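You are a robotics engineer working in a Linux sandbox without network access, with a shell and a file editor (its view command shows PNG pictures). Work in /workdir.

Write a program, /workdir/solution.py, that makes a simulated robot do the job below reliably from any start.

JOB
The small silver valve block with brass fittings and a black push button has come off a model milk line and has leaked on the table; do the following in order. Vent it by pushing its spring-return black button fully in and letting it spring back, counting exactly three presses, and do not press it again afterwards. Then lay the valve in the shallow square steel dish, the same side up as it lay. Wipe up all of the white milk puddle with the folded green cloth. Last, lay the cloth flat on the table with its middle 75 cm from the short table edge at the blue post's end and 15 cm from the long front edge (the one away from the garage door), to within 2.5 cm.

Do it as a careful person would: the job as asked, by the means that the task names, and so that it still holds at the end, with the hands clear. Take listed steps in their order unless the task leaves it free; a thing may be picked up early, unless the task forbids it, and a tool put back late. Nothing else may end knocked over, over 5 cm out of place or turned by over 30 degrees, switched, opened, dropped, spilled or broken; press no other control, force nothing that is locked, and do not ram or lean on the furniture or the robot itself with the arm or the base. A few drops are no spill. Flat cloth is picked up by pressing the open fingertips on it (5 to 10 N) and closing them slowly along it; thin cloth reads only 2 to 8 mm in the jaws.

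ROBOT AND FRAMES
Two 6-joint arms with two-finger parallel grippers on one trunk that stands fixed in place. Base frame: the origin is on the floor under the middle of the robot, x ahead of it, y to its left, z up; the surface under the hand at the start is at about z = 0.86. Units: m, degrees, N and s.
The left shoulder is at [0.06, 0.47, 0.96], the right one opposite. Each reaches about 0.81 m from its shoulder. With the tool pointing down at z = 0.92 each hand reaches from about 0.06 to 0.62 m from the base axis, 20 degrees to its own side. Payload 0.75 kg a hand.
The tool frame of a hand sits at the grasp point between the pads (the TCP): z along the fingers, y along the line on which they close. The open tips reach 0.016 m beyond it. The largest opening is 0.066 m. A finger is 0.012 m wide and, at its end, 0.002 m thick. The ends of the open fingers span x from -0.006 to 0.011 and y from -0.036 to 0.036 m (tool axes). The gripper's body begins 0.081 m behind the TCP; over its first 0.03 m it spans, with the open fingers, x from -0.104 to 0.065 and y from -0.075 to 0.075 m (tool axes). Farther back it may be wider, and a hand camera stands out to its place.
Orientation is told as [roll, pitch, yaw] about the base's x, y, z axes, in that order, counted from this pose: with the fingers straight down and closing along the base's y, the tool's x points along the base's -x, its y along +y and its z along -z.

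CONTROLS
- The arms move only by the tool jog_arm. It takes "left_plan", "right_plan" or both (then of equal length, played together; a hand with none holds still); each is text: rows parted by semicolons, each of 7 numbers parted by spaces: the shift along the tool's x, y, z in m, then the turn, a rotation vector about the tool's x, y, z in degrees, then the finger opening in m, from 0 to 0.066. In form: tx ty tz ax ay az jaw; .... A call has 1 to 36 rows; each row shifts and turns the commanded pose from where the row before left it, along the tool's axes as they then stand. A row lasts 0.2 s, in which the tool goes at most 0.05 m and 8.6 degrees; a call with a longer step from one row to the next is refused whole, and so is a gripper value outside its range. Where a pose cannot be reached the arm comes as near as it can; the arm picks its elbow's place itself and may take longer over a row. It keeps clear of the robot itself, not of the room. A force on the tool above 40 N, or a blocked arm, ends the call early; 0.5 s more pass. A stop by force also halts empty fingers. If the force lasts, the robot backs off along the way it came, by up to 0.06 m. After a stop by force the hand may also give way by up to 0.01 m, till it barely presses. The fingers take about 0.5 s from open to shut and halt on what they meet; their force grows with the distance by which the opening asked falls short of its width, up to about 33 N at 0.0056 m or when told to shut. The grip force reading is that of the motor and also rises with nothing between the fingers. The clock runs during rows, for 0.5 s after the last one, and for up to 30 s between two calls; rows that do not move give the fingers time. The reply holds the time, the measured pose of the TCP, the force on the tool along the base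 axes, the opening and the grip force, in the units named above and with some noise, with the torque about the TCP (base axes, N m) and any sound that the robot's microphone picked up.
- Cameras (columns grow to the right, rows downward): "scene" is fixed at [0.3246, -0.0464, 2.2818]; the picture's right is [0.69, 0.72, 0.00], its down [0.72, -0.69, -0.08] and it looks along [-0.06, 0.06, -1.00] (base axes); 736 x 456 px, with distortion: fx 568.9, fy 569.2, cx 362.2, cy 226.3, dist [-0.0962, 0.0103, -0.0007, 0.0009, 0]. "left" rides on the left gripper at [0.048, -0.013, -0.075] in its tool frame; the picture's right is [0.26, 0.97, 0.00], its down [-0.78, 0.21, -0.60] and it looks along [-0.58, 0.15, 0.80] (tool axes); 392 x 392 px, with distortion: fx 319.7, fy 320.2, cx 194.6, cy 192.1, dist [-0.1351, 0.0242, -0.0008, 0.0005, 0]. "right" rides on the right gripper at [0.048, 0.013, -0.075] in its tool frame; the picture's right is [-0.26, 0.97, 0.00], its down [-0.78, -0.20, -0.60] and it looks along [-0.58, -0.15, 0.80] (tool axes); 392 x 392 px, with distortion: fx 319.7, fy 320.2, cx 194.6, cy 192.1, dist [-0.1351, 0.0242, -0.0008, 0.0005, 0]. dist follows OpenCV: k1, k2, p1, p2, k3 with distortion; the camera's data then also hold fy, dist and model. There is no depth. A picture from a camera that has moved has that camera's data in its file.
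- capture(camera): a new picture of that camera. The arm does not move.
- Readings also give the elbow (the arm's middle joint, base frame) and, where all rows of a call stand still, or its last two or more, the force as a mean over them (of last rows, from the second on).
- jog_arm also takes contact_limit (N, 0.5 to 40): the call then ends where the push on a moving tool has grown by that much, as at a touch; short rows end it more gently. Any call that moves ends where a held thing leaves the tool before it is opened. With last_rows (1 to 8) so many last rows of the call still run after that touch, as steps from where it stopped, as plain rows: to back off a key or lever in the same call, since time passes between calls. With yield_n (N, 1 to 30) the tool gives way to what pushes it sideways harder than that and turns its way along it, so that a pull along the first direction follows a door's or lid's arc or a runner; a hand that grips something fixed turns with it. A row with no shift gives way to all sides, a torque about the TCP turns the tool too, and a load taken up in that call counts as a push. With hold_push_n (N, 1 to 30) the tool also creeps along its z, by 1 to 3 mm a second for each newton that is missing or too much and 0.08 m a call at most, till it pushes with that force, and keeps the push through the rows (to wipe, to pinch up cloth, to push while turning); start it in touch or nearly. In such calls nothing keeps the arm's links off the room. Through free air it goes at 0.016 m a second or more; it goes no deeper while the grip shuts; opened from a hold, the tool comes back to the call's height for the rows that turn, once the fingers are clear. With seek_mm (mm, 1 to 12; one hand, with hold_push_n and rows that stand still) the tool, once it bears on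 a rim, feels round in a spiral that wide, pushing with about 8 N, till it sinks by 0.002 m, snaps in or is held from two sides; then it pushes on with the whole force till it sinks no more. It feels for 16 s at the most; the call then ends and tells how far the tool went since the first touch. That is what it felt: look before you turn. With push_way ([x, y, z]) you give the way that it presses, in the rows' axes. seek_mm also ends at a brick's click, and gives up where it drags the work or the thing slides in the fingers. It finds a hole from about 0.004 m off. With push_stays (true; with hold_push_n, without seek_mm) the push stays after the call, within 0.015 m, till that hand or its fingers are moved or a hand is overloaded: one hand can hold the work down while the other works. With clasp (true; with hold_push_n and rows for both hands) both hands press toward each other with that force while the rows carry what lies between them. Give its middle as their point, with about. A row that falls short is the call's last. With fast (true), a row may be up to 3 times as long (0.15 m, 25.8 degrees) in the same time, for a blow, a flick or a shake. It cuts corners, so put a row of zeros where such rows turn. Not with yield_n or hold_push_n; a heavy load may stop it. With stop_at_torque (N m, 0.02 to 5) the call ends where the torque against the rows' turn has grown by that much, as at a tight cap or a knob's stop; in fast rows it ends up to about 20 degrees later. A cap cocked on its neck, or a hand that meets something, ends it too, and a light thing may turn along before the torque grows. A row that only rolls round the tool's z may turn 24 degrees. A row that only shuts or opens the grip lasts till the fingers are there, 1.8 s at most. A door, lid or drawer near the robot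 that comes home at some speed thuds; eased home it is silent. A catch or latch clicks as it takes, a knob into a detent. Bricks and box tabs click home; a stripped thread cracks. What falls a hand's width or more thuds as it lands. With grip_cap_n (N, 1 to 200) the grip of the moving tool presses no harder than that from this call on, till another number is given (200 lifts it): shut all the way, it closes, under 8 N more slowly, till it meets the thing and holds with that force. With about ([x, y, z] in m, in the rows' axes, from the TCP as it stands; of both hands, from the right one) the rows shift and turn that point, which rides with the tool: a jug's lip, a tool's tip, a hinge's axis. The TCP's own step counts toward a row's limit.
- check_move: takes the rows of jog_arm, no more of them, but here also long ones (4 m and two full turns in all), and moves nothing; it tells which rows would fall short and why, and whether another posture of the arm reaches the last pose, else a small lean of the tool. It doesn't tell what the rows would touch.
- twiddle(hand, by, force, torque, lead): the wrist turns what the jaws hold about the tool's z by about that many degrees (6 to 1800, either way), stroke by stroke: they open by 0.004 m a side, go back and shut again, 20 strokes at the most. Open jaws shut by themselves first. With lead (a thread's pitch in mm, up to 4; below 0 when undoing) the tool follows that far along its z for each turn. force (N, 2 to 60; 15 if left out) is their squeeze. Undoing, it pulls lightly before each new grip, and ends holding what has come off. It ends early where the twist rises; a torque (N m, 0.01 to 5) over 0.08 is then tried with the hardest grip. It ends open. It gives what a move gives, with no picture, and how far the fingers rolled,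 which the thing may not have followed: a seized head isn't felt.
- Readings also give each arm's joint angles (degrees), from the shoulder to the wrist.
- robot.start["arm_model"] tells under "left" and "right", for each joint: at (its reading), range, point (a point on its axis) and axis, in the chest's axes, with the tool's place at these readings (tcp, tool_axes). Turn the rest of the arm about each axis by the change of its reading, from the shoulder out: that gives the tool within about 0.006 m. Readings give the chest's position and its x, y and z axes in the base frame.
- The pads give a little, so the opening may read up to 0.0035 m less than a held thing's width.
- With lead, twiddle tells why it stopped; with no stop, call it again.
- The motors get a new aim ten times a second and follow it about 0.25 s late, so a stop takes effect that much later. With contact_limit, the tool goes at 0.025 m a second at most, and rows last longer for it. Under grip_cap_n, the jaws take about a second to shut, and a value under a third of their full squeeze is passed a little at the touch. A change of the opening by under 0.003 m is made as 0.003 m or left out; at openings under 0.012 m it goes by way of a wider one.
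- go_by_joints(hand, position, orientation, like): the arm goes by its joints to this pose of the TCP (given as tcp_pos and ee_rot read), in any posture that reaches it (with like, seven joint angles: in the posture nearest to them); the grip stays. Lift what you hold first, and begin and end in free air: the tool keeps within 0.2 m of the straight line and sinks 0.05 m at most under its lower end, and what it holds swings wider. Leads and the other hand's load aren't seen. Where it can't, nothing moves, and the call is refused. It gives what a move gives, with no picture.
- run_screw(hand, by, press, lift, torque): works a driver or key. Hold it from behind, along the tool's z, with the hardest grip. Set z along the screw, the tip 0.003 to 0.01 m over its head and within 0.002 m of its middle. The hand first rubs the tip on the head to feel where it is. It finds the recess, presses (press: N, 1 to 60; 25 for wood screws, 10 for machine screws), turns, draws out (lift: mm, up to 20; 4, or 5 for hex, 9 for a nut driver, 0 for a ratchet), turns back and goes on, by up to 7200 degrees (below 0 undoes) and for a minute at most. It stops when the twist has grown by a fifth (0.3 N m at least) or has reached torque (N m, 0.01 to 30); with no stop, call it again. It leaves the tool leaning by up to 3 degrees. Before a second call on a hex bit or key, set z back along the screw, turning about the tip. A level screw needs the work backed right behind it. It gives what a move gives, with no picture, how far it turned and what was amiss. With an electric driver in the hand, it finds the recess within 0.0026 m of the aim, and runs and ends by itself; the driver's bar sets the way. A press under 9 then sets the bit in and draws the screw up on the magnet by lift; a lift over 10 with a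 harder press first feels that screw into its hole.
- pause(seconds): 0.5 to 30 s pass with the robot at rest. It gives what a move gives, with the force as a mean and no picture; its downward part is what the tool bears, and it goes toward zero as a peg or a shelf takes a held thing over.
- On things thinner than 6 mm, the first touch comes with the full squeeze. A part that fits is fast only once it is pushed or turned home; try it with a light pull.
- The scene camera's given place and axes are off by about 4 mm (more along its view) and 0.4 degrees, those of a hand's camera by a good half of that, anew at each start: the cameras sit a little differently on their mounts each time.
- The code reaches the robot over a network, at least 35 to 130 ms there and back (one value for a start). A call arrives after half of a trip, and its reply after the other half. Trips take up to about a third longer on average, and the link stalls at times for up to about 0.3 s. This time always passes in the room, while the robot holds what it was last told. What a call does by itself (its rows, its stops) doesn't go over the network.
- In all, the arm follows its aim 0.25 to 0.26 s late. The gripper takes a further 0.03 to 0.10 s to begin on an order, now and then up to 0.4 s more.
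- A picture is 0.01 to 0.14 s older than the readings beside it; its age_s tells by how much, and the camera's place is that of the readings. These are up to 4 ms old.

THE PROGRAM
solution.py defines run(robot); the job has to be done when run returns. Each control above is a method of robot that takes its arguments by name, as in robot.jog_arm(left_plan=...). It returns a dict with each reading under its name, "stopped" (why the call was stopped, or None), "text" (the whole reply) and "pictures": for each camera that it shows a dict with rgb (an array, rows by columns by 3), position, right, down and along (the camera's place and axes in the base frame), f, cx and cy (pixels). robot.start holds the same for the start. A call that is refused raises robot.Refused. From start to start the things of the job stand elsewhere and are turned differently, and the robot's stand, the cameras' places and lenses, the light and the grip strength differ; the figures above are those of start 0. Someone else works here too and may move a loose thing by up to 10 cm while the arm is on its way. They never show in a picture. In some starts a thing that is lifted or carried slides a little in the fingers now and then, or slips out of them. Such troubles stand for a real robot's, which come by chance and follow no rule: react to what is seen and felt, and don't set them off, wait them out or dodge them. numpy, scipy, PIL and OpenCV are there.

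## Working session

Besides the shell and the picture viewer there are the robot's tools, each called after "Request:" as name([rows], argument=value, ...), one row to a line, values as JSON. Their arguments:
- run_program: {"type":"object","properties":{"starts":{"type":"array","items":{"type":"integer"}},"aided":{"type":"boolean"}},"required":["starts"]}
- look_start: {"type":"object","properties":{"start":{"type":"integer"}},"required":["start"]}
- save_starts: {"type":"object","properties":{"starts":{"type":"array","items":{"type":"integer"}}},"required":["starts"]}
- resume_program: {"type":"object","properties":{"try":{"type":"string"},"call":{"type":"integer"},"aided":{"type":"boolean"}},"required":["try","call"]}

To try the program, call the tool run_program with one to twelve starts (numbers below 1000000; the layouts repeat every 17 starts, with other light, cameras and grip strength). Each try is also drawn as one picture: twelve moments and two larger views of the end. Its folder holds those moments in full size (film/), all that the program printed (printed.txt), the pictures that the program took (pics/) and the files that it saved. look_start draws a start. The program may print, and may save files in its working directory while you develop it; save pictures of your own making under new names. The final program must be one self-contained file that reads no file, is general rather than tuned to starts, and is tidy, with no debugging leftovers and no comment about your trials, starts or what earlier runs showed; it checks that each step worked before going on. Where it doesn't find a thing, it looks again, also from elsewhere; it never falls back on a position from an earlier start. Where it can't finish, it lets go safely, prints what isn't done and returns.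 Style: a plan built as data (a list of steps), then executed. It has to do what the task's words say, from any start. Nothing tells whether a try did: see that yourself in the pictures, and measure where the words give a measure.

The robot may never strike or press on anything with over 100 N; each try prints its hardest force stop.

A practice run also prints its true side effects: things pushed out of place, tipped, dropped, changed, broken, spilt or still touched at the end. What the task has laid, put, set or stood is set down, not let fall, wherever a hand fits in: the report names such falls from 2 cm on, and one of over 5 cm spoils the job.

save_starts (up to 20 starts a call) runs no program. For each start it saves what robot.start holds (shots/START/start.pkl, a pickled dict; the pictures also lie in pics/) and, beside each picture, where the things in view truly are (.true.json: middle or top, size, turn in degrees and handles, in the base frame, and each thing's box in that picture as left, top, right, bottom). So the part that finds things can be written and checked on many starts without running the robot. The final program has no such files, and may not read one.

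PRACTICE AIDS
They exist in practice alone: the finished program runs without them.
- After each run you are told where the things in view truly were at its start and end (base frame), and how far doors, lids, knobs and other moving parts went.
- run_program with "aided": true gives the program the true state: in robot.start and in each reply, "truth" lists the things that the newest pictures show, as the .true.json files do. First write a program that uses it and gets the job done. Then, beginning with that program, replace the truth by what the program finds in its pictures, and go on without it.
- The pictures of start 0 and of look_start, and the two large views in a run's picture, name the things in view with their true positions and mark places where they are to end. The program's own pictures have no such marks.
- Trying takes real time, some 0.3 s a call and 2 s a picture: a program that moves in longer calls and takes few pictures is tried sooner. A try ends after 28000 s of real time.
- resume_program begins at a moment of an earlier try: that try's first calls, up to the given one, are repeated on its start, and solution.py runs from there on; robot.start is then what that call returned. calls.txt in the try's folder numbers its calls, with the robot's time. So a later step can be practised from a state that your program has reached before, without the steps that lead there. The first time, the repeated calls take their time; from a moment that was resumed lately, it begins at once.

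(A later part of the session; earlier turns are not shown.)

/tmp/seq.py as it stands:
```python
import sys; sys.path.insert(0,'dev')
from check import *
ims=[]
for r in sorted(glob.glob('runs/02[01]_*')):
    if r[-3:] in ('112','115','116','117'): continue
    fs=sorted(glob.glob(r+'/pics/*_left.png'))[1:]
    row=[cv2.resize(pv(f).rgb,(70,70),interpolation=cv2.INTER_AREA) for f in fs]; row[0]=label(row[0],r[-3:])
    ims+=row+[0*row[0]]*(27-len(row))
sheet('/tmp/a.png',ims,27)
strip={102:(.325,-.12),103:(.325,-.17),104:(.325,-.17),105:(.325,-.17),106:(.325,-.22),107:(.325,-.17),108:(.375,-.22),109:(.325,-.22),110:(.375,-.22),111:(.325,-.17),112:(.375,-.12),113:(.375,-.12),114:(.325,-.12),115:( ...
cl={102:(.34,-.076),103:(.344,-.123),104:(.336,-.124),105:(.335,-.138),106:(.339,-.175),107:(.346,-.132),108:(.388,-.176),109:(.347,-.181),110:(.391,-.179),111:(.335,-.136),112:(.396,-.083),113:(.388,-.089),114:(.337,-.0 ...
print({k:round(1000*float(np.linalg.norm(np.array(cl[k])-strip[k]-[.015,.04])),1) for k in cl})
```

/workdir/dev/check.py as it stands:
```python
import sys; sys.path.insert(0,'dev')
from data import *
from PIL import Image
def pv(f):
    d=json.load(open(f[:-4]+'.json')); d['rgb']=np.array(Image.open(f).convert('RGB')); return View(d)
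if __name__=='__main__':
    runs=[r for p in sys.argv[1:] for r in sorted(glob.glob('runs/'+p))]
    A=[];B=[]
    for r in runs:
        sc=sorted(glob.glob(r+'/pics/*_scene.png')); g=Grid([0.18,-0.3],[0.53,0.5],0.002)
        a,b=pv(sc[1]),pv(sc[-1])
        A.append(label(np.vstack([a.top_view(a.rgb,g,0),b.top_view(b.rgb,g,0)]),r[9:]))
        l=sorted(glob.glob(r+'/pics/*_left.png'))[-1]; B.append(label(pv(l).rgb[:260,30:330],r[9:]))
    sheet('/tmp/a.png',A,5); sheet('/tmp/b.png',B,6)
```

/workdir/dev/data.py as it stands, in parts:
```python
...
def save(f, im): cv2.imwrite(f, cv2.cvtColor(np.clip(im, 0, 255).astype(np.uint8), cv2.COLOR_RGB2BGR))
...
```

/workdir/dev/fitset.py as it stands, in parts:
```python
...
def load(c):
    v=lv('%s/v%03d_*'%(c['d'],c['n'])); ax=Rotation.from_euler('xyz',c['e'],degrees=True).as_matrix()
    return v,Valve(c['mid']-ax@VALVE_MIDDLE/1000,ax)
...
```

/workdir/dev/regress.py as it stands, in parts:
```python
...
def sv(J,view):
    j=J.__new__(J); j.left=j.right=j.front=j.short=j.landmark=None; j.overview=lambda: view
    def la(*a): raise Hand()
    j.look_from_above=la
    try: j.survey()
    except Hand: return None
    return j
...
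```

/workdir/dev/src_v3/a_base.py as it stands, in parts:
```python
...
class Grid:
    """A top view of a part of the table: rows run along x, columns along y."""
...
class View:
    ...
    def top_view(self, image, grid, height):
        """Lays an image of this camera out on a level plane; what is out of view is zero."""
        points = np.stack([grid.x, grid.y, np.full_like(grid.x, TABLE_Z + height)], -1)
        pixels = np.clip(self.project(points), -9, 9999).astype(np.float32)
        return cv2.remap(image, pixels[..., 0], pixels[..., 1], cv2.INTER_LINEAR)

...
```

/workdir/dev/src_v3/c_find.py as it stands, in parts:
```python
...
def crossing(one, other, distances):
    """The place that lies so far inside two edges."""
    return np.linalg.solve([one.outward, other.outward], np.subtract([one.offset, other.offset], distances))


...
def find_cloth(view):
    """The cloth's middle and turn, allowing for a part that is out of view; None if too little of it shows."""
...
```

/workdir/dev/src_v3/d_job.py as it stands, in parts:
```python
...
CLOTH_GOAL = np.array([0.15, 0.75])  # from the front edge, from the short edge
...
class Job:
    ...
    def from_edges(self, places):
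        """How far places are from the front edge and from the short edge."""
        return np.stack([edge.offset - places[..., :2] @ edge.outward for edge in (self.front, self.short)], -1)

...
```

Request:
run_program(starts=[131,132,133,134,135,136,137,138,139,140,141,142])

```text
start 131: the program ran to its end; ended at 345 s after 205 calls; force stops 0; side effects: none; picture: runs/051_start131/film.png
truly, at the start (base frame, m): black valve button middle [0.261, 0.129, 0.876], slid to -0.0 (shut 0.0, open 0.004); push-button air valve middle [0.226, 0.136, 0.874], turned 88.0 degrees; weigh dish top [0.315, 0.311, 0.864], turned 26.0 degrees; folded cleaning cloth middle [0.326, -0.266, 0.87], turned 171.0 degrees; table front strip top [0.325, -0.12, 0.86], turned -90.0 degrees; square weighing dish middle [0.315, 0.311, 0.866], turned 26.0 degrees; steel spur gear middle [0.525, -0.255, 0.874], turned -90.0 degrees; bearing inner ring middle [0.621, 0.313, 0.892], turned to 0.0 degrees (shut 0.0, open 360.0); black pillow block bearing middle [0.623, 0.313, 0.893], turned -90.0 degrees; set-screw shaft collar middle [0.5, -0.33, 0.867], turned -90.0 degrees; scrubbing brush middle [0.615, -0.265, 0.877], turned -8.0 degrees; dark v-belt sheave middle [0.605, 0.452, 0.872], turned -90.0 degrees; push-type grease gun middle [0.621, -0.355, 0.879], turned 2.0 degrees; polished stepped shaft middle [0.672, 0.427, 0.873], turned -90.0 degrees; tin with rust-guard oil middle [0.515, -0.445, 0.882], turned -90.0 degrees; brass terminal plate middle [0.769, 0.129, 0.894], turned -90.0 degrees
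truly, at the end (base frame, m): black valve button middle [0.354, 0.302, 0.88], slid to -0.0 (shut 0.0, open 0.004); push-button air valve middle [0.321, 0.317, 0.878], turned 72.0 degrees; weigh dish top [0.315, 0.311, 0.864], turned 26.0 degrees; folded cleaning cloth middle [0.345, -0.082, 0.87], turned 179.0 degrees; table front strip top [0.325, -0.12, 0.86], turned -90.0 degrees
truly, parts that move: black valve button slides from 0 (shut) to 4 (open) mm: -0 at the start, -0 to 4 on the way, -0 at the end; bearing inner ring turns from 0 (shut) to 360 (open) degrees: 0 at the start, 0 to 0 on the way, 0 at the end; grease gun nozzle slides from 0 (shut) to 14 (open) mm: -0 at the start, -0 to -0 on the way, -0 at the end
Done: look over the table.
Done: press the button three times.
Done: lay the valve in the dish.
Done: wipe up the milk.
Done: lay the cloth in its place.

start 132: the program ran to its end; ended at 317 s after 199 calls; force stops 0; side effects: none; picture: runs/051_start132/film.png
truly, at the start (base frame, m): black valve button middle [0.321, -0.004, 0.876], slid to -0.0 (shut 0.0, open 0.004); push-button air valve middle [0.291, 0.015, 0.874], turned 66.0 degrees; weigh dish top [0.407, 0.222, 0.864], turned -129.0 degrees; folded cleaning cloth middle [0.321, -0.206, 0.87], turned -61.0 degrees; table front strip top [0.375, -0.17, 0.86], turned -90.0 degrees; square weighing dish middle [0.407, 0.222, 0.866], turned -129.0 degrees; steel spur gear middle [0.575, -0.305, 0.874], turned -90.0 degrees
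truly, at the end (base frame, m): black valve button middle [0.442, 0.226, 0.88], slid to -0.0 (shut 0.0, open 0.004); push-button air valve middle [0.406, 0.229, 0.878], turned 94.0 degrees; weigh dish top [0.402, 0.223, 0.864], turned -130.0 degrees; folded cleaning cloth middle [0.391, -0.144, 0.87], turned -90.0 degrees; table front strip top [0.375, -0.17, 0.86], turned -90.0 degrees
truly, parts that move: black valve button slides from 0 (shut) to 4 (open) mm: -0 at the start, -0 to 4 on the way, -0 at the end; bearing inner ring turns from 0 (shut) to 360 (open) degrees: 0 at the start, 0 to 0 on the way, 0 at the end
Done: look over the table.
Done: press the button three times.
Done: lay the valve in the dish.
Done: wipe up the milk.
Done: lay the cloth in its place.

start 133: the program ran to its end; ended at 336 s after 212 calls; force stops 0; side effects: none; picture: runs/051_start133/film.png
truly, at the start (base frame, m): black valve button middle [0.262, 0.052, 0.876], slid to -0.0 (shut 0.0, open 0.004); push-button air valve middle [0.234, 0.074, 0.874], turned 60.0 degrees; weigh dish top [0.25, 0.221, 0.864], turned 0.0 degrees; folded cleaning cloth middle [0.325, -0.217, 0.87], turned 162.0 degrees; table front strip top [0.325, -0.17, 0.86], turned -90.0 degrees; square weighing dish middle [0.25, 0.221, 0.866], turned 0.0 degrees; steel spur gear middle [0.525, -0.305, 0.874], turned -90.0 degrees; set-screw shaft collar middle [0.5, -0.38, 0.867], turned -90.0 degrees; bearing inner ring middle [0.621, 0.263, 0.892], turned to 0.0 degrees (shut 0.0, open 360.0); black pillow block bearing middle [0.623, 0.263, 0.893], turned -90.0 degrees; scrubbing brush middle [0.615, -0.315, 0.877], turned -8.0 degrees
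truly, at the end (base frame, m): black valve button middle [0.283, 0.19, 0.88], slid to -0.0 (shut 0.0, open 0.004); push-button air valve middle [0.261, 0.218, 0.878], turned 45.0 degrees; weigh dish top [0.25, 0.221, 0.864], turned 0.0 degrees; folded cleaning cloth middle [0.342, -0.128, 0.87], turned 178.0 degrees; table front strip top [0.325, -0.17, 0.86], turned -90.0 degrees
truly, parts that move: black valve button slides from 0 (shut) to 4 (open) mm: -0 at the start, -0 to 4 on the way, -0 at the end; bearing inner ring turns from 0 (shut) to 360 (open) degrees: 0 at the start, 0 to 0 on the way, 0 at the end; grease gun nozzle slides from 0 (shut) to 14 (open) mm: -0 at the start, -0 to -0 on the way, -0 at the end
Done: look over the table.
Done: press the button three times.
Done: lay the valve in the dish.
Done: wipe up the milk.
Done: lay the cloth in its place.

start 134: the program ran to its end; ended at 340 s after 223 calls; force stops 0; side effects: none; picture: runs/051_start134/film.png
truly, at the start (base frame, m): black valve button middle [0.388, 0.064, 0.876], slid to -0.0 (shut 0.0, open 0.004); push-button air valve middle [0.424, 0.058, 0.874], turned -92.0 degrees; weigh dish top [0.272, 0.247, 0.864], turned 4.0 degrees; folded cleaning cloth middle [0.317, -0.254, 0.87], turned 80.0 degrees; table front strip top [0.325, -0.22, 0.86], turned -90.0 degrees; square weighing dish middle [0.272, 0.247, 0.866], turned 4.0 degrees; bearing inner ring middle [0.621, 0.213, 0.892], turned to 0.0 degrees (shut 0.0, open 360.0); black pillow block bearing middle [0.623, 0.213, 0.893], turned -90.0 degrees; dark v-belt sheave middle [0.605, 0.352, 0.872], turned -90.0 degrees; polished stepped shaft middle [0.672, 0.327, 0.873], turned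 -90.0 degrees; steel spur gear middle [0.525, -0.355, 0.874], turned -90.0 degrees
truly, at the end (base frame, m): black valve button middle [0.239, 0.268, 0.88], slid to -0.0 (shut 0.0, open 0.004); push-button air valve middle [0.262, 0.241, 0.878], turned -133.0 degrees; weigh dish top [0.271, 0.248, 0.864], turned 4.0 degrees; folded cleaning cloth middle [0.339, -0.176, 0.87], turned 89.0 degrees; table front strip top [0.325, -0.22, 0.86], turned -90.0 degrees
truly, parts that move: black valve button slides from 0 (shut) to 4 (open) mm: -0 at the start, -0 to 4 on the way, -0 at the end; bearing inner ring turns from 0 (shut) to 360 (open) degrees: 0 at the start, 0 to 0 on the way, 0 at the end; short puller jaw turns from -4 (shut) to 45 (open) degrees: -0 at the start, -0 to -0 on the way, -0 at the end; long puller jaw turns from -4 (shut) to 45 (open) degrees: -0 at the start, -0 to -0 on the way, -0 at the end
Done: look over the table.
Done: press the button three times.
Done: lay the valve in the dish.
Done: wipe up the milk.
Done: lay the cloth in its place.

start 135: the program ran to its end; ended at 263 s after 162 calls; force stops 0; side effects: none; picture: runs/051_start135/film.png
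truly, at the start (base frame, m): black valve button middle [0.431, 0.052, 0.876], slid to -0.0 (shut 0.0, open 0.004); push-button air valve middle [0.402, 0.072, 0.874], turned 64.0 degrees; weigh dish top [0.323, 0.228, 0.864], turned 29.0 degrees; folded cleaning cloth middle [0.402, -0.273, 0.87], turned 177.0 degrees; table front strip top [0.375, -0.22, 0.86], turned -90.0 degrees; steel spur gear middle [0.575, -0.355, 0.874], turned -90.0 degrees; set-screw shaft collar middle [0.55, -0.43, 0.867], turned -90.0 degrees
truly, at the end (base frame, m): black valve button middle [0.366, 0.219, 0.88], slid to -0.0 (shut 0.0, open 0.004); push-button air valve middle [0.333, 0.231, 0.878], turned 78.0 degrees; weigh dish top [0.324, 0.229, 0.864], turned 29.0 degrees; folded cleaning cloth middle [0.391, -0.191, 0.87], turned 179.0 degrees; table front strip top [0.375, -0.22, 0.86], turned -90.0 degrees
truly, parts that move: black valve button slides from 0 (shut) to 4 (open) mm: -0 at the start, -0 to 4 on the way, -0 at the end; bearing inner ring turns from 0 (shut) to 360 (open) degrees: 0 at the start, 0 to 0 on the way, 0 at the end; grease gun nozzle slides from 0 (shut) to 14 (open) mm: -0 at the start, -0 to -0 on the way, -0 at the end
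Done: look over the table.
Done: press the button three times.
Done: lay the valve in the dish.
Done: wipe up the milk.
Done: lay the cloth in its place.

start 136: the program ran to its end; ended at 290 s after 184 calls; force stops 0; side effects: none; picture: runs/051_start136/film.png
truly, at the start (base frame, m): black valve button middle [0.335, 0.151, 0.876], slid to -0.0 (shut 0.0, open 0.004); push-button air valve middle [0.299, 0.153, 0.874], turned 96.0 degrees; weigh dish top [0.375, 0.425, 0.864], turned -12.0 degrees; folded cleaning cloth middle [0.31, -0.215, 0.87], turned -33.0 degrees; table front strip top [0.325, -0.12, 0.86], turned -90.0 degrees; square weighing dish middle [0.375, 0.425, 0.866], turned -12.0 degrees; steel spur gear middle [0.525, -0.255, 0.874], turned -90.0 degrees; set-screw shaft collar middle [0.5, -0.33, 0.867], turned -90.0 degrees; bearing inner ring middle [0.621, 0.313, 0.892], turned to 0.0 degrees (shut 0.0, open 360.0); scrubbing brush middle [0.615, -0.265, 0.877], turned -8.0 degrees; black pillow block bearing middle [0.623, 0.313, 0.893], turned -90.0 degrees; dark v-belt sheave middle [0.605, 0.452, 0.872], turned -90.0 degrees; push-type grease gun middle [0.621, -0.355, 0.879], turned 2.0 degrees; stainless tank lid middle [0.75, 0.018, 0.891], turned -90.0 degrees; tin with rust-guard oil middle [0.515, -0.445, 0.882], turned -90.0 degrees; polished stepped shaft middle [0.672, 0.427, 0.873], turned -90.0 degrees
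truly, at the end (base frame, m): black valve button middle [0.415, 0.448, 0.88], slid to -0.0 (shut 0.0, open 0.004); push-button air valve middle [0.383, 0.433, 0.878], turned 124.0 degrees; weigh dish top [0.375, 0.425, 0.864], turned -12.0 degrees; folded cleaning cloth middle [0.349, -0.085, 0.87], turned -1.0 degrees; table front strip top [0.325, -0.12, 0.86], turned -90.0 degrees
truly, parts that move: black valve button slides from 0 (shut) to 4 (open) mm: -0 at the start, -0 to 4 on the way, -0 at the end; bearing inner ring turns from 0 (shut) to 360 (open) degrees: 0 at the start, 0 to 0 on the way, 0 at the end; long puller jaw turns from -4 (shut) to 45 (open) degrees: -0 at the start, -0 to -0 on the way, -0 at the end; short puller jaw turns from -4 (shut) to 45 (open) degrees: -0 at the start, -0 to -0 on the way, -0 at the end; puller forcing screw turns from 0 (shut) to 6912 (open) degrees: 1440 at the start, 1440 to 1440 on the way, 1440 at the end; grease gun nozzle slides from 0 (shut) to 14 (open) mm: -0 at the start, -0 to -0 on the way, -0 at the end
Done: look over the table.
Done: press the button three times.
Done: lay the valve in the dish.
Done: wipe up the milk.
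Done: lay the cloth in its place.

start 137: the program ran to its end; ended at 267 s after 154 calls; force stops 0; side effects: none; picture: runs/051_start137/film.png
truly, at the start (base frame, m): black valve button middle [0.325, 0.094, 0.876], slid to -0.0 (shut 0.0, open 0.004); push-button air valve middle [0.291, 0.106, 0.874], turned 79.0 degrees; weigh dish top [0.245, 0.276, 0.864], turned 5.0 degrees; folded cleaning cloth middle [0.317, -0.261, 0.87], turned -78.0 degrees; table front strip top [0.325, -0.17, 0.86], turned -90.0 degrees; square weighing dish middle [0.245, 0.276, 0.866], turned 5.0 degrees; steel spur gear middle [0.525, -0.305, 0.874], turned -90.0 degrees; bearing inner ring middle [0.621, 0.263, 0.892], turned to 0.0 degrees (shut 0.0, open 360.0); set-screw shaft collar middle [0.5, -0.38, 0.867], turned -90.0 degrees; black pillow block bearing middle [0.623, 0.263, 0.893], turned -90.0 degrees; scrubbing brush middle [0.615, -0.315, 0.877], turned -8.0 degrees; dark v-belt sheave middle [0.605, 0.402, 0.872], turned -90.0 degrees; push-type grease gun middle [0.621, -0.405, 0.879], turned 2.0 degrees; stainless tank lid middle [0.75, -0.032, 0.891], turned -90.0 degrees
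truly, at the end (base frame, m): black valve button middle [0.281, 0.249, 0.88], slid to -0.0 (shut 0.0, open 0.004); push-button air valve middle [0.257, 0.276, 0.878], turned 50.0 degrees; weigh dish top [0.245, 0.276, 0.864], turned 5.0 degrees; folded cleaning cloth middle [0.344, -0.131, 0.87], turned -91.0 degrees; table front strip top [0.325, -0.17, 0.86], turned -90.0 degrees
truly, parts that move: black valve button slides from 0 (shut) to 4 (open) mm: -0 at the start, -0 to 4 on the way, -0 at the end; bearing inner ring turns from 0 (shut) to 360 (open) degrees: 0 at the start, 0 to 0 on the way, 0 at the end; grease gun nozzle slides from 0 (shut) to 14 (open) mm: -0 at the start, -0 to -0 on the way, -0 at the end
Done: look over the table.
Done: press the button three times.
Done: lay the valve in the dish.
Done: wipe up the milk.
Done: lay the cloth in its place.

start 138: the program ran to its end; ended at 407 s after 246 calls; force stops 0; side effects: none; picture: runs/051_start138/film.png
truly, at the start (base frame, m): black valve button middle [0.356, 0.156, 0.876], slid to -0.0 (shut 0.0, open 0.004); push-button air valve middle [0.386, 0.138, 0.874], turned -114.0 degrees; weigh dish top [0.349, 0.378, 0.864], turned 97.0 degrees; folded cleaning cloth middle [0.272, -0.272, 0.87], turned -49.0 degrees; table front strip top [0.325, -0.17, 0.86], turned -90.0 degrees; square weighing dish middle [0.349, 0.378, 0.866], turned 97.0 degrees; bearing inner ring middle [0.621, 0.263, 0.892], turned to 0.0 degrees (shut 0.0, open 360.0); black pillow block bearing middle [0.623, 0.263, 0.893], turned -90.0 degrees; steel spur gear middle [0.525, -0.305, 0.874], turned -90.0 degrees; dark v-belt sheave middle [0.605, 0.402, 0.872], turned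 -90.0 degrees; polished stepped shaft middle [0.672, 0.377, 0.873], turned -90.0 degrees; set-screw shaft collar middle [0.5, -0.38, 0.867], turned -90.0 degrees; scrubbing brush middle [0.615, -0.315, 0.877], turned -8.0 degrees; split coupling cover middle [0.61, 0.526, 0.892], turned -90.0 degrees; stainless tank lid middle [0.75, -0.032, 0.891], turned -90.0 degrees; corroded stub shaft middle [0.765, 0.189, 0.874], turned -90.0 degrees
truly, at the end (base frame, m): black valve button middle [0.309, 0.397, 0.88], slid to -0.0 (shut 0.0, open 0.004); push-button air valve middle [0.334, 0.372, 0.878], turned -126.0 degrees; weigh dish top [0.342, 0.382, 0.864], turned 99.0 degrees; folded cleaning cloth middle [0.342, -0.134, 0.87], turned -90.0 degrees; table front strip top [0.325, -0.17, 0.86], turned -90.0 degrees
truly, parts that move: black valve button slides from 0 (shut) to 4 (open) mm: -0 at the start, -0 to 4 on the way, -0 at the end; bearing inner ring turns from 0 (shut) to 360 (open) degrees: 0 at the start, 0 to 0 on the way, 0 at the end; short puller jaw turns from -4 (shut) to 45 (open) degrees: -0 at the start, -0 to -0 on the way, -0 at the end; long puller jaw turns from -4 (shut) to 45 (open) degrees: -0 at the start, -0 to -0 on the way, -0 at the end; puller forcing screw turns from 0 (shut) to 6912 (open) degrees: 1440 at the start, 1440 to 1440 on the way, 1440 at the end; grease gun nozzle slides from 0 (shut) to 14 (open) mm: -0 at the start, -0 to -0 on the way, -0 at the end
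Done: look over the table.
Done: press the button three times.
Done: lay the valve in the dish.
Done: wipe up the milk.
Done: lay the cloth in its place.

start 139: the program ran to its end; ended at 281 s after 168 calls; force stops 0; side effects: none; picture: runs/051_start139/film.png
truly, at the start (base frame, m): black valve button middle [0.235, 0.04, 0.876], slid to -0.0 (shut 0.0, open 0.004); push-button air valve middle [0.249, 0.073, 0.874], turned -15.0 degrees; folded cleaning cloth middle [0.342, -0.203, 0.87], turned -125.0 degrees; table front strip top [0.325, -0.17, 0.86], turned -90.0 degrees; square weighing dish middle [0.4, 0.301, 0.866], turned -176.0 degrees; steel spur gear middle [0.525, -0.305, 0.874], turned -90.0 degrees; set-screw shaft collar middle [0.5, -0.38, 0.867], turned -90.0 degrees; scrubbing brush middle [0.615, -0.315, 0.877], turned -8.0 degrees; bearing inner ring middle [0.621, 0.263, 0.892], turned to 0.0 degrees (shut 0.0, open 360.0); push-type grease gun middle [0.622, -0.405, 0.879], turned 2.0 degrees; black pillow block bearing middle [0.623, 0.263, 0.893], turned -90.0 degrees; tin with rust-guard oil middle [0.515, -0.495, 0.882], turned -90.0 degrees
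truly, at the end (base frame, m): black valve button middle [0.377, 0.27, 0.88], slid to -0.0 (shut 0.0, open 0.004); push-button air valve middle [0.404, 0.294, 0.878], turned -39.0 degrees; weigh dish top [0.4, 0.301, 0.864], turned -176.0 degrees; folded cleaning cloth middle [0.344, -0.137, 0.87], turned -91.0 degrees; table front strip top [0.325, -0.17, 0.86], turned -90.0 degrees
truly, parts that move: black valve button slides from 0 (shut) to 4 (open) mm: -0 at the start, -0 to 4 on the way, -0 at the end; bearing inner ring turns from 0 (shut) to 360 (open) degrees: 0 at the start, 0 to 0 on the way, 0 at the end; long puller jaw turns from -4 (shut) to 45 (open) degrees: -0 at the start, -0 to -0 on the way, -0 at the end; short puller jaw turns from -4 (shut) to 45 (open) degrees: -0 at the start, -0 to -0 on the way, -0 at the end; puller forcing screw turns from 0 (shut) to 6912 (open) degrees: 1440 at the start, 1440 to 1440 on the way, 1440 at the end; grease gun nozzle slides from 0 (shut) to 14 (open) mm: -0 at the start, -0 to -0 on the way, -0 at the end
Done: look over the table.
Done: press the button three times.
Done: lay the valve in the dish.
Done: wipe up the milk.
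Done: lay the cloth in its place.

start 140: the program ran to its end; ended at 279 s after 179 calls; force stops 0; side effects: none; picture: runs/051_start140/film.png
truly, at the start (base frame, m): black valve button middle [0.288, 0.068, 0.876], slid to -0.0 (shut 0.0, open 0.004); push-button air valve middle [0.305, 0.1, 0.874], turned -20.0 degrees; weigh dish top [0.321, 0.321, 0.864], turned 174.0 degrees; folded cleaning cloth middle [0.321, -0.264, 0.87], turned 110.0 degrees; table front strip top [0.325, -0.22, 0.86], turned -90.0 degrees; steel spur gear middle [0.525, -0.355, 0.874], turned -90.0 degrees; set-screw shaft collar middle [0.5, -0.43, 0.867], turned -90.0 degrees; square weighing dish middle [0.321, 0.321, 0.866], turned 174.0 degrees; scrubbing brush middle [0.615, -0.365, 0.877], turned -8.0 degrees; push-type grease gun middle [0.621, -0.455, 0.879], turned 2.0 degrees; tin with rust-guard oil middle [0.515, -0.545, 0.882], turned -90.0 degrees; bearing inner ring middle [0.621, 0.213, 0.892], turned to 0.0 degrees (shut 0.0, open 360.0); stainless tank lid middle [0.75, -0.082, 0.891], turned -90.0 degrees; black pillow block bearing middle [0.623, 0.213, 0.893], turned -90.0 degrees
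truly, at the end (base frame, m): black valve button middle [0.294, 0.295, 0.88], slid to -0.0 (shut 0.0, open 0.004); push-button air valve middle [0.325, 0.313, 0.878], turned -53.0 degrees; weigh dish top [0.321, 0.321, 0.864], turned 174.0 degrees; folded cleaning cloth middle [0.347, -0.18, 0.87], turned 90.0 degrees; table front strip top [0.325, -0.22, 0.86], turned -90.0 degrees
truly, parts that move: black valve button slides from 0 (shut) to 4 (open) mm: -0 at the start, -0 to 4 on the way, -0 at the end; bearing inner ring turns from 0 (shut) to 360 (open) degrees: 0 at the start, 0 to 0 on the way, 0 at the end; long puller jaw turns from -4 (shut) to 45 (open) degrees: -0 at the start, -0 to -0 on the way, -0 at the end; short puller jaw turns from -4 (shut) to 45 (open) degrees: -0 at the start, -0 to -0 on the way, -0 at the end; grease gun nozzle slides from 0 (shut) to 14 (open) mm: -0 at the start, -0 to -0 on the way, -0 at the end
Done: look over the table.
Done: press the button three times.
Done: lay the valve in the dish.
Done: wipe up the milk.
Done: lay the cloth in its place.

start 141: the program ran to its end; ended at 347 s after 210 calls; force stops 0; side effects: none; picture: runs/051_start141/film.png
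truly, at the start (base frame, m): black valve button middle [0.43, 0.096, 0.876], slid to -0.0 (shut 0.0, open 0.004); push-button air valve middle [0.404, 0.121, 0.874], turned 54.0 degrees; weigh dish top [0.277, 0.357, 0.864], turned -87.0 degrees; folded cleaning cloth middle [0.289, -0.296, 0.87], turned 76.0 degrees; table front strip top [0.325, -0.17, 0.86], turned -90.0 degrees; square weighing dish middle [0.277, 0.357, 0.866], turned -87.0 degrees; steel spur gear middle [0.525, -0.305, 0.874], turned -90.0 degrees; set-screw shaft collar middle [0.5, -0.38, 0.867], turned -90.0 degrees; bearing inner ring middle [0.621, 0.263, 0.892], turned to 0.0 degrees (shut 0.0, open 360.0); black pillow block bearing middle [0.623, 0.263, 0.893], turned -90.0 degrees; scrubbing brush middle [0.615, -0.315, 0.877], turned -8.0 degrees; dark v-belt sheave middle [0.604, 0.402, 0.872], turned -90.0 degrees; push-type grease gun middle [0.622, -0.405, 0.879], turned 2.0 degrees; tin with rust-guard oil middle [0.515, -0.495, 0.882], turned -90.0 degrees; polished stepped shaft middle [0.672, 0.377, 0.873], turned -90.0 degrees
truly, at the end (base frame, m): black valve button middle [0.303, 0.332, 0.88], slid to -0.0 (shut 0.0, open 0.004); push-button air valve middle [0.28, 0.359, 0.878], turned 47.0 degrees; weigh dish top [0.274, 0.36, 0.864], turned -88.0 degrees; folded cleaning cloth middle [0.342, -0.135, 0.87], turned 89.0 degrees; table front strip top [0.325, -0.17, 0.86], turned -90.0 degrees
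truly, parts that move: black valve button slides from 0 (shut) to 4 (open) mm: -0 at the start, -0 to 4 on the way, -0 at the end; bearing inner ring turns from 0 (shut) to 360 (open) degrees: 0 at the start, 0 to 0 on the way, 0 at the end; short puller jaw turns from -4 (shut) to 45 (open) degrees: -0 at the start, -0 to -0 on the way, -0 at the end; long puller jaw turns from -4 (shut) to 45 (open) degrees: -0 at the start, -0 to -0 on the way, -0 at the end; grease gun nozzle slides from 0 (shut) to 14 (open) mm: -0 at the start, -0 to -0 on the way, -0 at the end
Done: look over the table.
Done: press the button three times.
Done: lay the valve in the dish.
Done: wipe up the milk.
Done: lay the cloth in its place.

start 142: the program ran to its end; ended at 286 s after 175 calls; force stops 0; side effects: none; picture: runs/051_start142/film.png
truly, at the start (base frame, m): black valve button middle [0.44, 0.101, 0.876], slid to -0.0 (shut 0.0, open 0.004); push-button air valve middle [0.434, 0.065, 0.874], turned 178.0 degrees; weigh dish top [0.347, 0.23, 0.864], turned -72.0 degrees; folded cleaning cloth middle [0.349, -0.326, 0.87], turned -77.0 degrees; table front strip top [0.375, -0.22, 0.86], turned -90.0 degrees; square weighing dish middle [0.347, 0.23, 0.866], turned -72.0 degrees
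truly, at the end (base frame, m): black valve button middle [0.311, 0.243, 0.88], slid to -0.0 (shut 0.0, open 0.004); push-button air valve middle [0.34, 0.222, 0.878], turned -118.0 degrees; weigh dish top [0.346, 0.23, 0.864], turned -72.0 degrees; folded cleaning cloth middle [0.389, -0.193, 0.87], turned -91.0 degrees; table front strip top [0.375, -0.22, 0.86], turned -90.0 degrees
truly, parts that move: black valve button slides from 0 (shut) to 4 (open) mm: -0 at the start, -0 to 4 on the way, -0 at the end; bearing inner ring turns from 0 (shut) to 360 (open) degrees: 0 at the start, 0 to 0 on the way, 0 at the end; grease gun nozzle slides from 0 (shut) to 14 (open) mm: -0 at the start, -0 to -0 on the way, -0 at the end
Done: look over the table.
Done: press the button three times.
Done: lay the valve in the dish.
Done: wipe up the milk.
Done: lay the cloth in its place.
```

```bash
cd /workdir && python3 dev/check.py '051_*'; cat dev/regress.py | head -50
```

```text
import sys; sys.path.insert(0,'dev')
from check import *
import solution_v1 as O
from multiprocessing import Pool
class Hand(Exception): pass
def sv(J,view):
    j=J.__new__(J); j.left=j.right=j.front=j.short=j.landmark=None; j.overview=lambda: view
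    def la(*a): raise Hand()
    j.look_from_above=la
    try: j.survey()
    except Hand: return None
    return j
def one(r):
    sc=sorted(glob.glob(r+'/pics/*_scene.png'))
    o,n=sv(O.Job,pv(sc[1])),sv(Job,pv(sc[1]))
    if not(o and n): return r[5:],'hand',bool(o),bool(n)
    g=np.abs(o.on_table(CLOTH_GOAL)-crossing(n.front,n.short,CLOTH_GOAL)).max()*1000
    c=[(O.find_cloth(pv(f)),find_cloth(pv(f))) for f in sc[1:]]
    c=max(apart(a.middle,b.middle)*1000+abs(wrap(a.yaw-b.yaw,90)) if b else 999 for a,b in c)
    left=[len(p) for p in n.milk_in(pv(sc[-1]),Grid.around(n.puddle.mean(0),0.2,0.002))]
    if g>1.1 or c>0.5 or left or len(o.puddle)!=len(n.puddle): return r[5:],round(g,1),round(c,1),len(o.puddle),len(n.puddle),left
    return len(n.puddle)
if __name__=='__main__':
    print(Pool(4).map(one,[r for p in sys.argv[1:] for r in sorted(glob.glob('runs/'+p))]))
```

View /tmp/a.png

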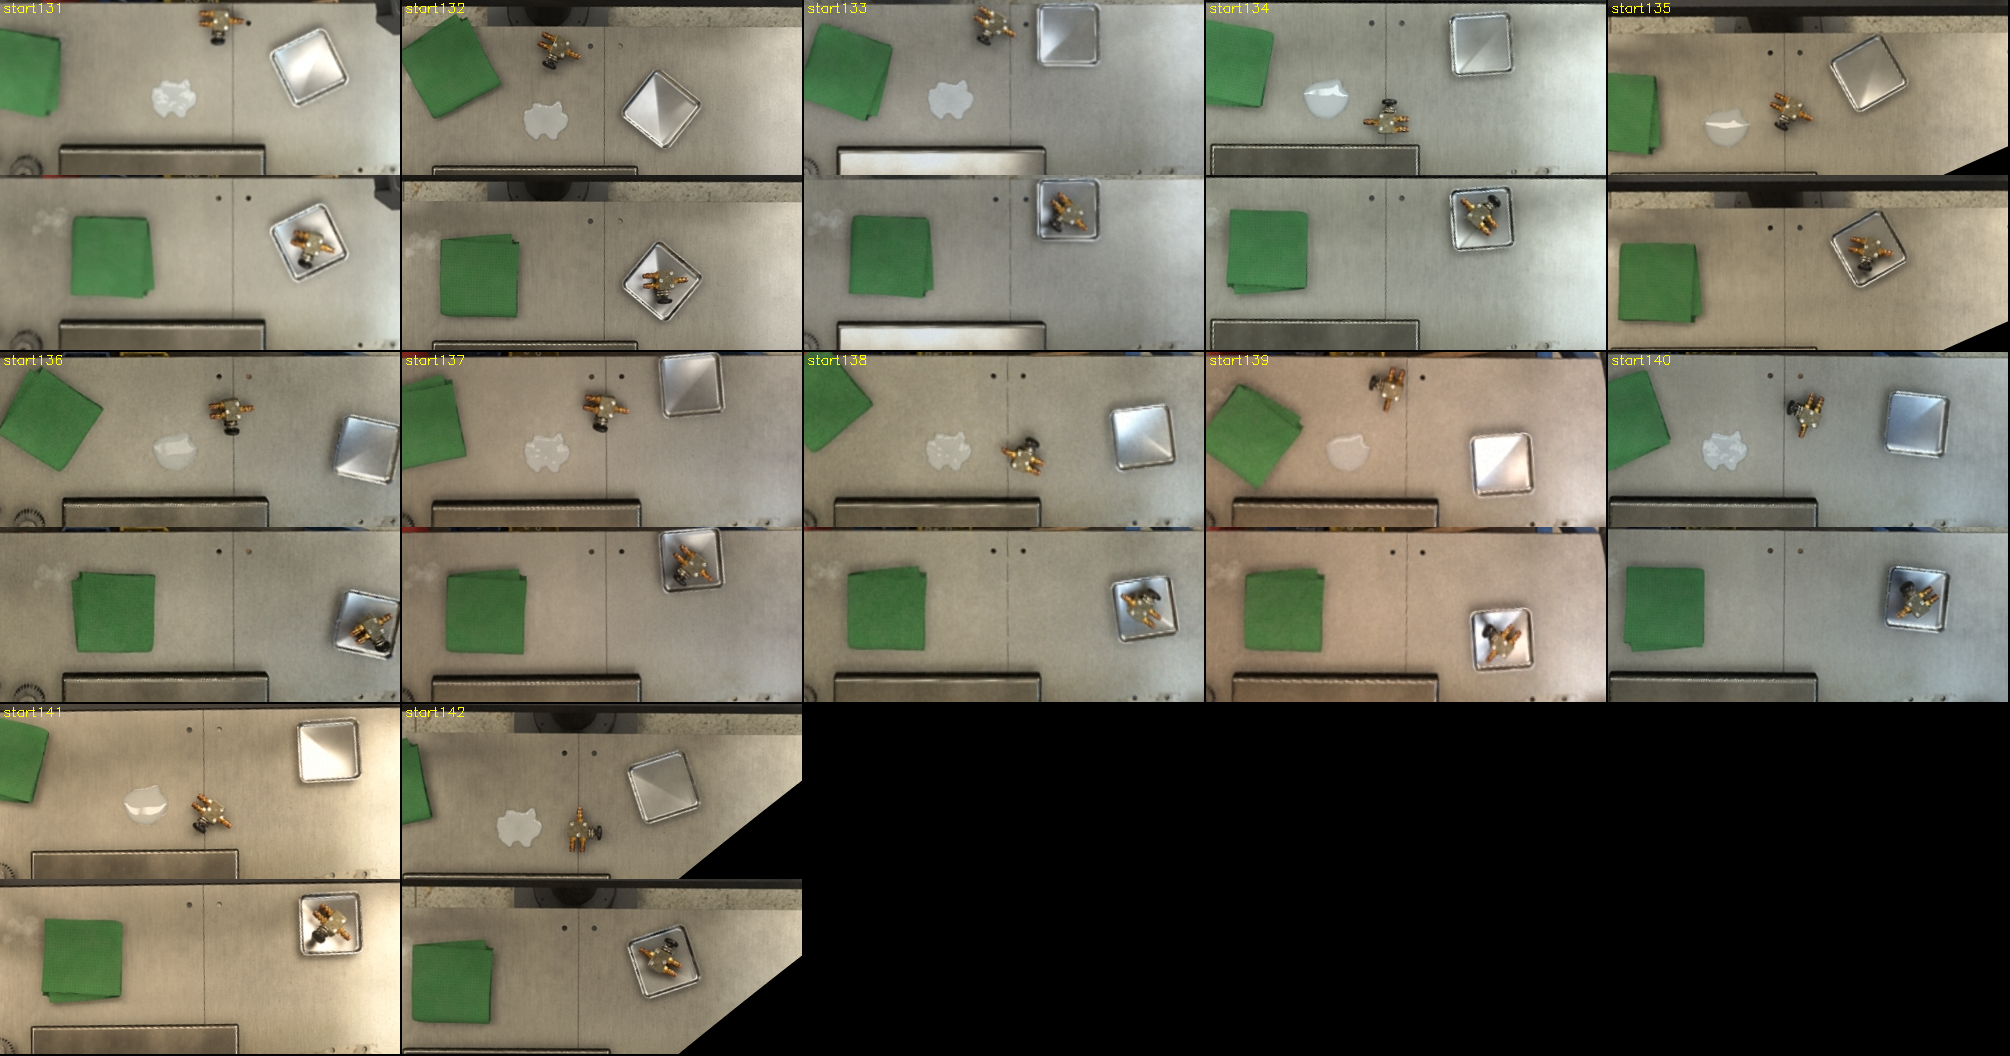

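View /tmp/b.png

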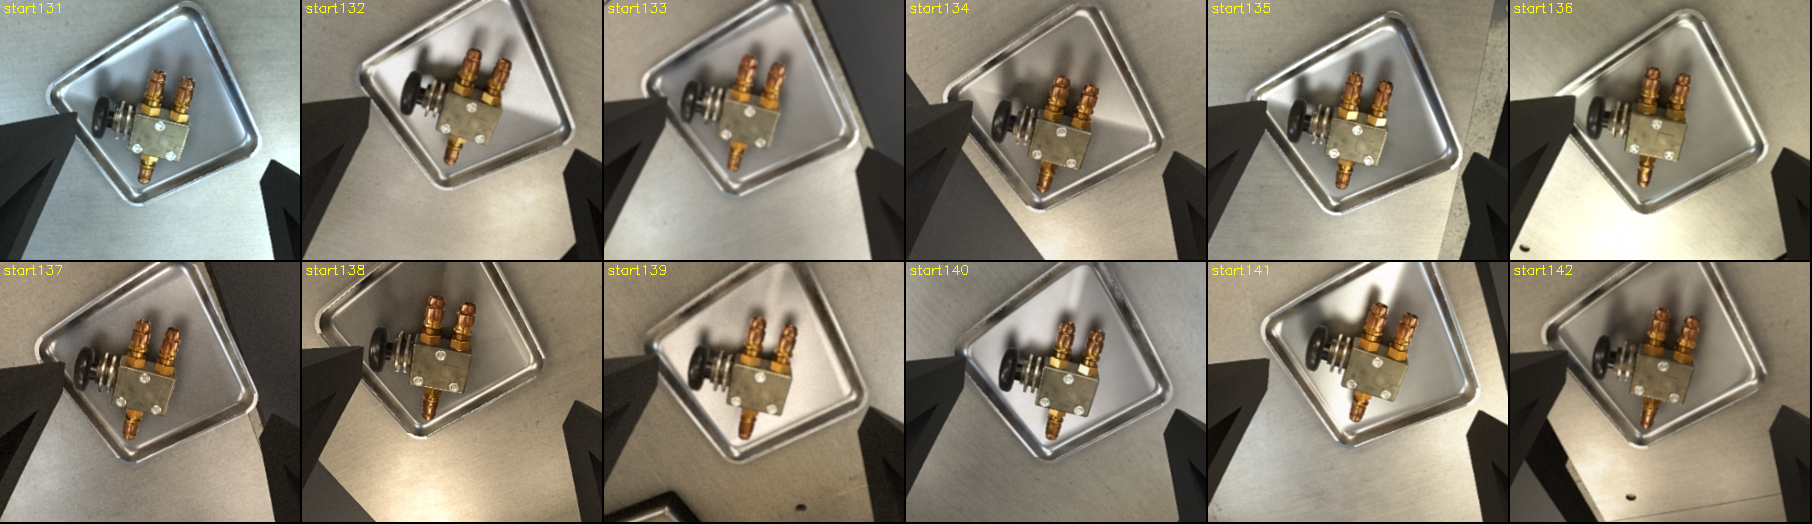

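```bash
cd /workdir && cat dev/seq.py; cat > dev/mark.py <<'EOF'
import sys; sys.path.insert(0,'dev')
from check import *
from regress import sv
rows=[]
G=Grid([0.17,-0.48],[0.52,-0.08],0.001)
for s in (135,142,138):
    sc=sorted(glob.glob('runs/051_start%d/pics/*_scene.png'%s))
    rows.append(np.vstack([pv(f).top_view(pv(f).rgb,G,0) for f in (sc[1],sc[-1])]))
cv2.imwrite('/tmp/a.png',np.hstack(rows)[...,::-1])
T={131:(.345,-.082,-.12),132:(.391,-.144,-.17),133:(.342,-.128,-.17),134:(.339,-.176,-.22),135:(.391,-.191,-.22),136:(.349,-.085,-.12),137:(.344,-.131,-.17),138:(.342,-.134,-.17),139:(.344,-.137,-.17),140:(.347,-.18,-.22),141:(.342,-.135,-.17),142:(.389,-.193,-.22)}
for s,(x,y,sy) in T.items():
    sc=sorted(glob.glob('runs/051_start%d/pics/*_scene.png'%s)); j=sv(Job,pv(sc[1])); c=find_cloth(pv(sc[-1]))
    L=[l.split() for l in open('runs/051_start%d/calls.txt'%s)]; L=[l for l in L if l[0].isdigit()]
    k=''.join('c' if l[3]=='capture' else 'j' for l in L)
    print(s,'scene pics',len(sc),'cloth seen-true',((c.middle-[x,y])*1000).round(), j and (((crossing(j.front,j.short,CLOTH_GOAL)[1]-sy-.04)*1000).round(), ((j.from_edges(c.middle)-CLOTH_GOAL)*1000).round()), pv(sc[1]).eye.round(2))
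EOF
python3 dev/mark.py
```

```text
import sys; sys.path.insert(0,'dev')
from check import *
ims=[]; n=int(sys.argv[1])
for r in sys.argv[2:]:
    fs=sorted(glob.glob('runs/%s/pics/*_left.png'%r))[1:]
    row=[label(cv2.resize(pv(f).rgb,(1900//n,1900//n),interpolation=cv2.INTER_AREA),r[9:]+' '+f[-12:-9]) for f in fs]
    while len(row)%n: row.append(0*row[0])
    ims+=row
sheet('/tmp/a.png',ims,n)
131 scene pics 7 cloth seen-true [-9.  8.] (np.float64(5.0), array([ 2., -1.])) [-0.19  0.21  2.2 ]
132 scene pics 6 cloth seen-true [-7.  1.] (np.float64(-13.0), array([0., 0.])) [ 0.46 -0.01  1.82]
133 scene pics 6 cloth seen-true [-3. -0.] None [ 0.18 -0.19  1.85]
134 scene pics 6 cloth seen-true [-4. -1.] (np.float64(3.0), array([ 1., -1.])) [ 0.53 -0.08  2.18]
135 scene pics 6 cloth seen-true [ 7. -2.] (np.float64(-12.0), array([2., 1.])) [0.59 0.12 2.01]
136 scene pics 6 cloth seen-true [-5. 12.] (np.float64(3.0), array([ 4., -4.])) [ 0.   -0.09  1.89]
137 scene pics 6 cloth seen-true [-2. -0.] (np.float64(-1.0), array([3., 1.])) [-0.06 -0.05  1.86]
138 scene pics 10 cloth seen-true [-6.  1.] (np.float64(-4.0), array([ 0., -1.])) [-0.22  0.01  2.21]
139 scene pics 6 cloth seen-true [-6. -4.] (np.float64(-14.0), array([ 1., -2.])) [-0.24  0.1   2.17]
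140 scene pics 6 cloth seen-true [-12.  -7.] (np.float64(-9.0), array([ 2., -2.])) [-0.04 -0.11  1.88]
141 scene pics 8 cloth seen-true [4. 1.] (np.float64(-2.0), array([2., 2.])) [ 0.58 -0.01  1.86]
142 scene pics 6 cloth seen-true [-2. -2.] None [0.44 0.12 1.86][ WARN:0@0.472] global loadsave.cpp:1063 imwrite_ Unsupported depth image for selected encoder is fallbacked to CV_8U.
```

View /tmp/a.png

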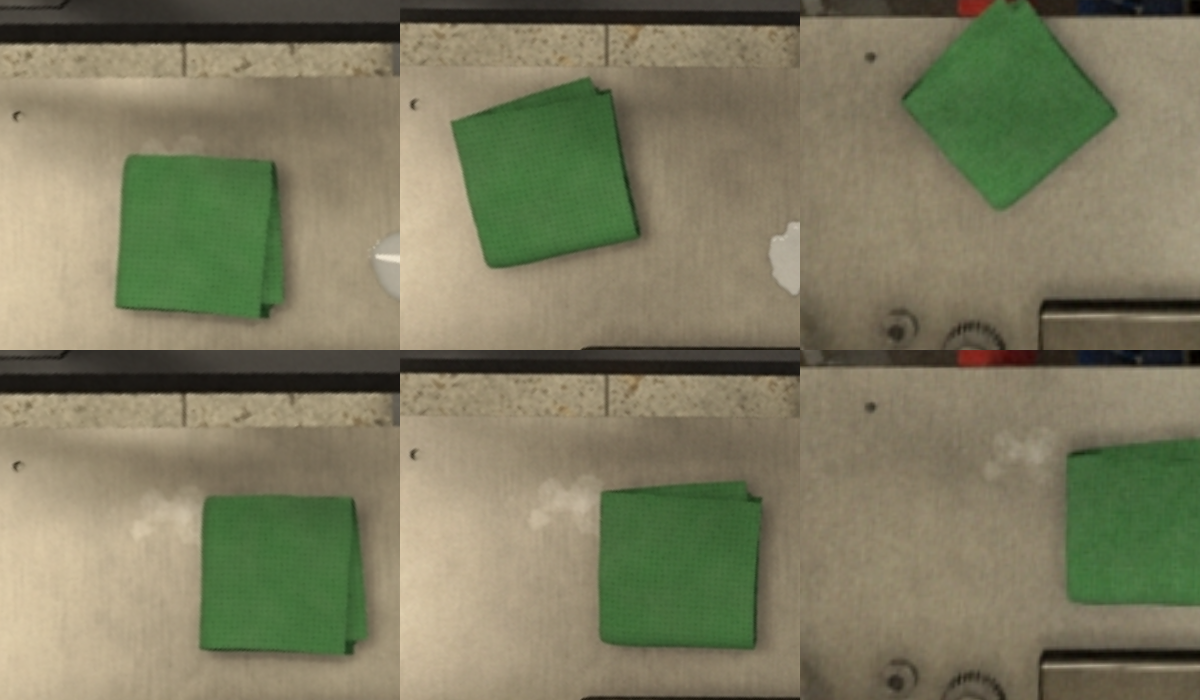

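```bash
cd /workdir && ls shots | tr '\n' ' '; cat > dev/bias.py <<'EOF'
import sys; sys.path.insert(0,'dev')
from check import *
from regress import sv
import json,re
from multiprocessing import Pool
LAY={}
for f in glob.glob('shots/*/pics/*.true.json')+glob.glob('shots/*/*.true.json'):
    t=json.load(open(f)); t=t.get('things',t) if isinstance(t,dict) else t
    d=LAY.setdefault(int(f.split('/')[1])%17,{})
    for x in t: d[x['name']]=x.get('centre') or x.get('top') or x.get('middle')
def one(r):
    s=int(r.split('start')[1]); L=LAY[s%17]
    sc=sorted(glob.glob(r+'/pics/*_scene.png'))
    try:
        v=pv(sc[1]); j=sv(Job,v); c=find_cloth(v)
    except Exception: return None
    if not (j and c): return None
    e=(crossing(j.front,j.short,CLOTH_GOAL)-c.middle)-(np.add(L['table front strip'][:2],[.015,.04])-L['folded cleaning cloth'][:2])
    return [s,*(e*1000),*v.eye,L['table front strip'][0]]
if __name__=='__main__':
    R={}
    for r in sorted(glob.glob('runs/0*')):
        n=int(r[5:8])
        if 14<=n<=34 or n>=50:
            if len(glob.glob(r+'/pics/*_scene.png'))>3: R[r.split('start')[1]]=r
    A=np.array([a for a in Pool(4).map(one,list(R.values())) if a]); A=A[np.argsort(A[:,2])]
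    np.save('/tmp/bias.npy',A)
    print(len(A),A[:,1:3].mean(0),A[:,1:3].std(0),np.hypot(A[:,1],A[:,2]).max())
    print(' '.join('%d:%.0f,%.0f'%tuple(a[:3]) for a in A))
    print(np.corrcoef(A.T)[1:3].round(2))
EOF
python3 dev/bias.py
```

```text
0 1 10 11 12 13 14 15 16 17 18 19 2 20 200 201 202 203 204 205 206 207 208 209 21 210 211 212 213 214 215 216 217 218 219 22 23 24 25 26 27 28 29 3 30 31 32 33 34 35 36 4 5 6 7 8 9 55 [-0.3365 -3.6794] [3.3011 4.7062] 15.999315486868365
132:-1,-16 135:-1,-12 136:3,-11 22:4,-11 5:-1,-10 52:1,-9 123:3,-9 139:3,-9 130:-3,-9 60:-0,-8 62:1,-8 112:2,-8 115:-3,-8 138:2,-7 56:4,-7 113:-1,-7 121:-4,-6 131:3,-6 141:-2,-6 111:-1,-5 120:-4,-5 53:-3,-5 39:1,-4 109:3,-4 114:-3,-4 0:-5,-3 128:-2,-3 11:-3,-3 1:-9,-3 15:4,-3 107:4,-3 16:-1,-3 119:-3,-2 140:5,-2 104:-5,-2 124:-1,-2 116:5,-1 118:-1,-1 117:-2,-1 137:0,-1 55:4,-1 9:4,-1 127:1,-1 110:-2,-0 59:-1,-0 108:-4,0 14:5,0 126:4,0 134:-1,2 102:-4,2 125:-5,3 106:-3,4 103:1,5 3:-4,5 7:-5,8
[[ 0.07  1.   -0.23 -0.74  0.36 -0.28 -0.21]
 [-0.16 -0.23  1.    0.05 -0.33  0.03 -0.16]]
```

```bash
cd /workdir && cat > dev/order.py <<'EOF'
import glob,sys,os
for r in sorted(glob.glob('runs/'+sys.argv[1])):
    fs=sorted(glob.glob(r+'/pics/*.png'))[3:]
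    print(r[5:],''.join({'left':'l','right':'r','scene':'S'}[os.path.basename(f)[4:-4]] for f in fs))
EOF
python3 dev/order.py '051_*'; python3 dev/seq.py 14 051_start133 051_start134 051_start132
```

```text
051_start131 SlllllllllllllllllllllllllSrSrrSrSrS
051_start132 SlllllllllllllllllllllllllllSrSrSrS
051_start133 SllllllllllllllllllllllllllllllSrSrSrS
051_start134 SllllllllllllllllllllllllllllllSrSrSrS
051_start135 SlllllllllllllllllllSrSrSrS
051_start136 SlllllllllllllllllllllllllllSrSrSrS
051_start137 SlllllllllllllllllllSrSrSrS
051_start138 SlllllllllllllllllllllllllSSllllllSSlllllllSrSrSrS
051_start139 SlllllllllllllllllllllSrSrSrS
051_start140 SlllllllllllllllllllllllllSrSrSrS
051_start141 SllllllllllllllllllllllllSSllllllllSrSrSrS
051_start142 SllllllllllllllllllllllllSrSrSrS
```

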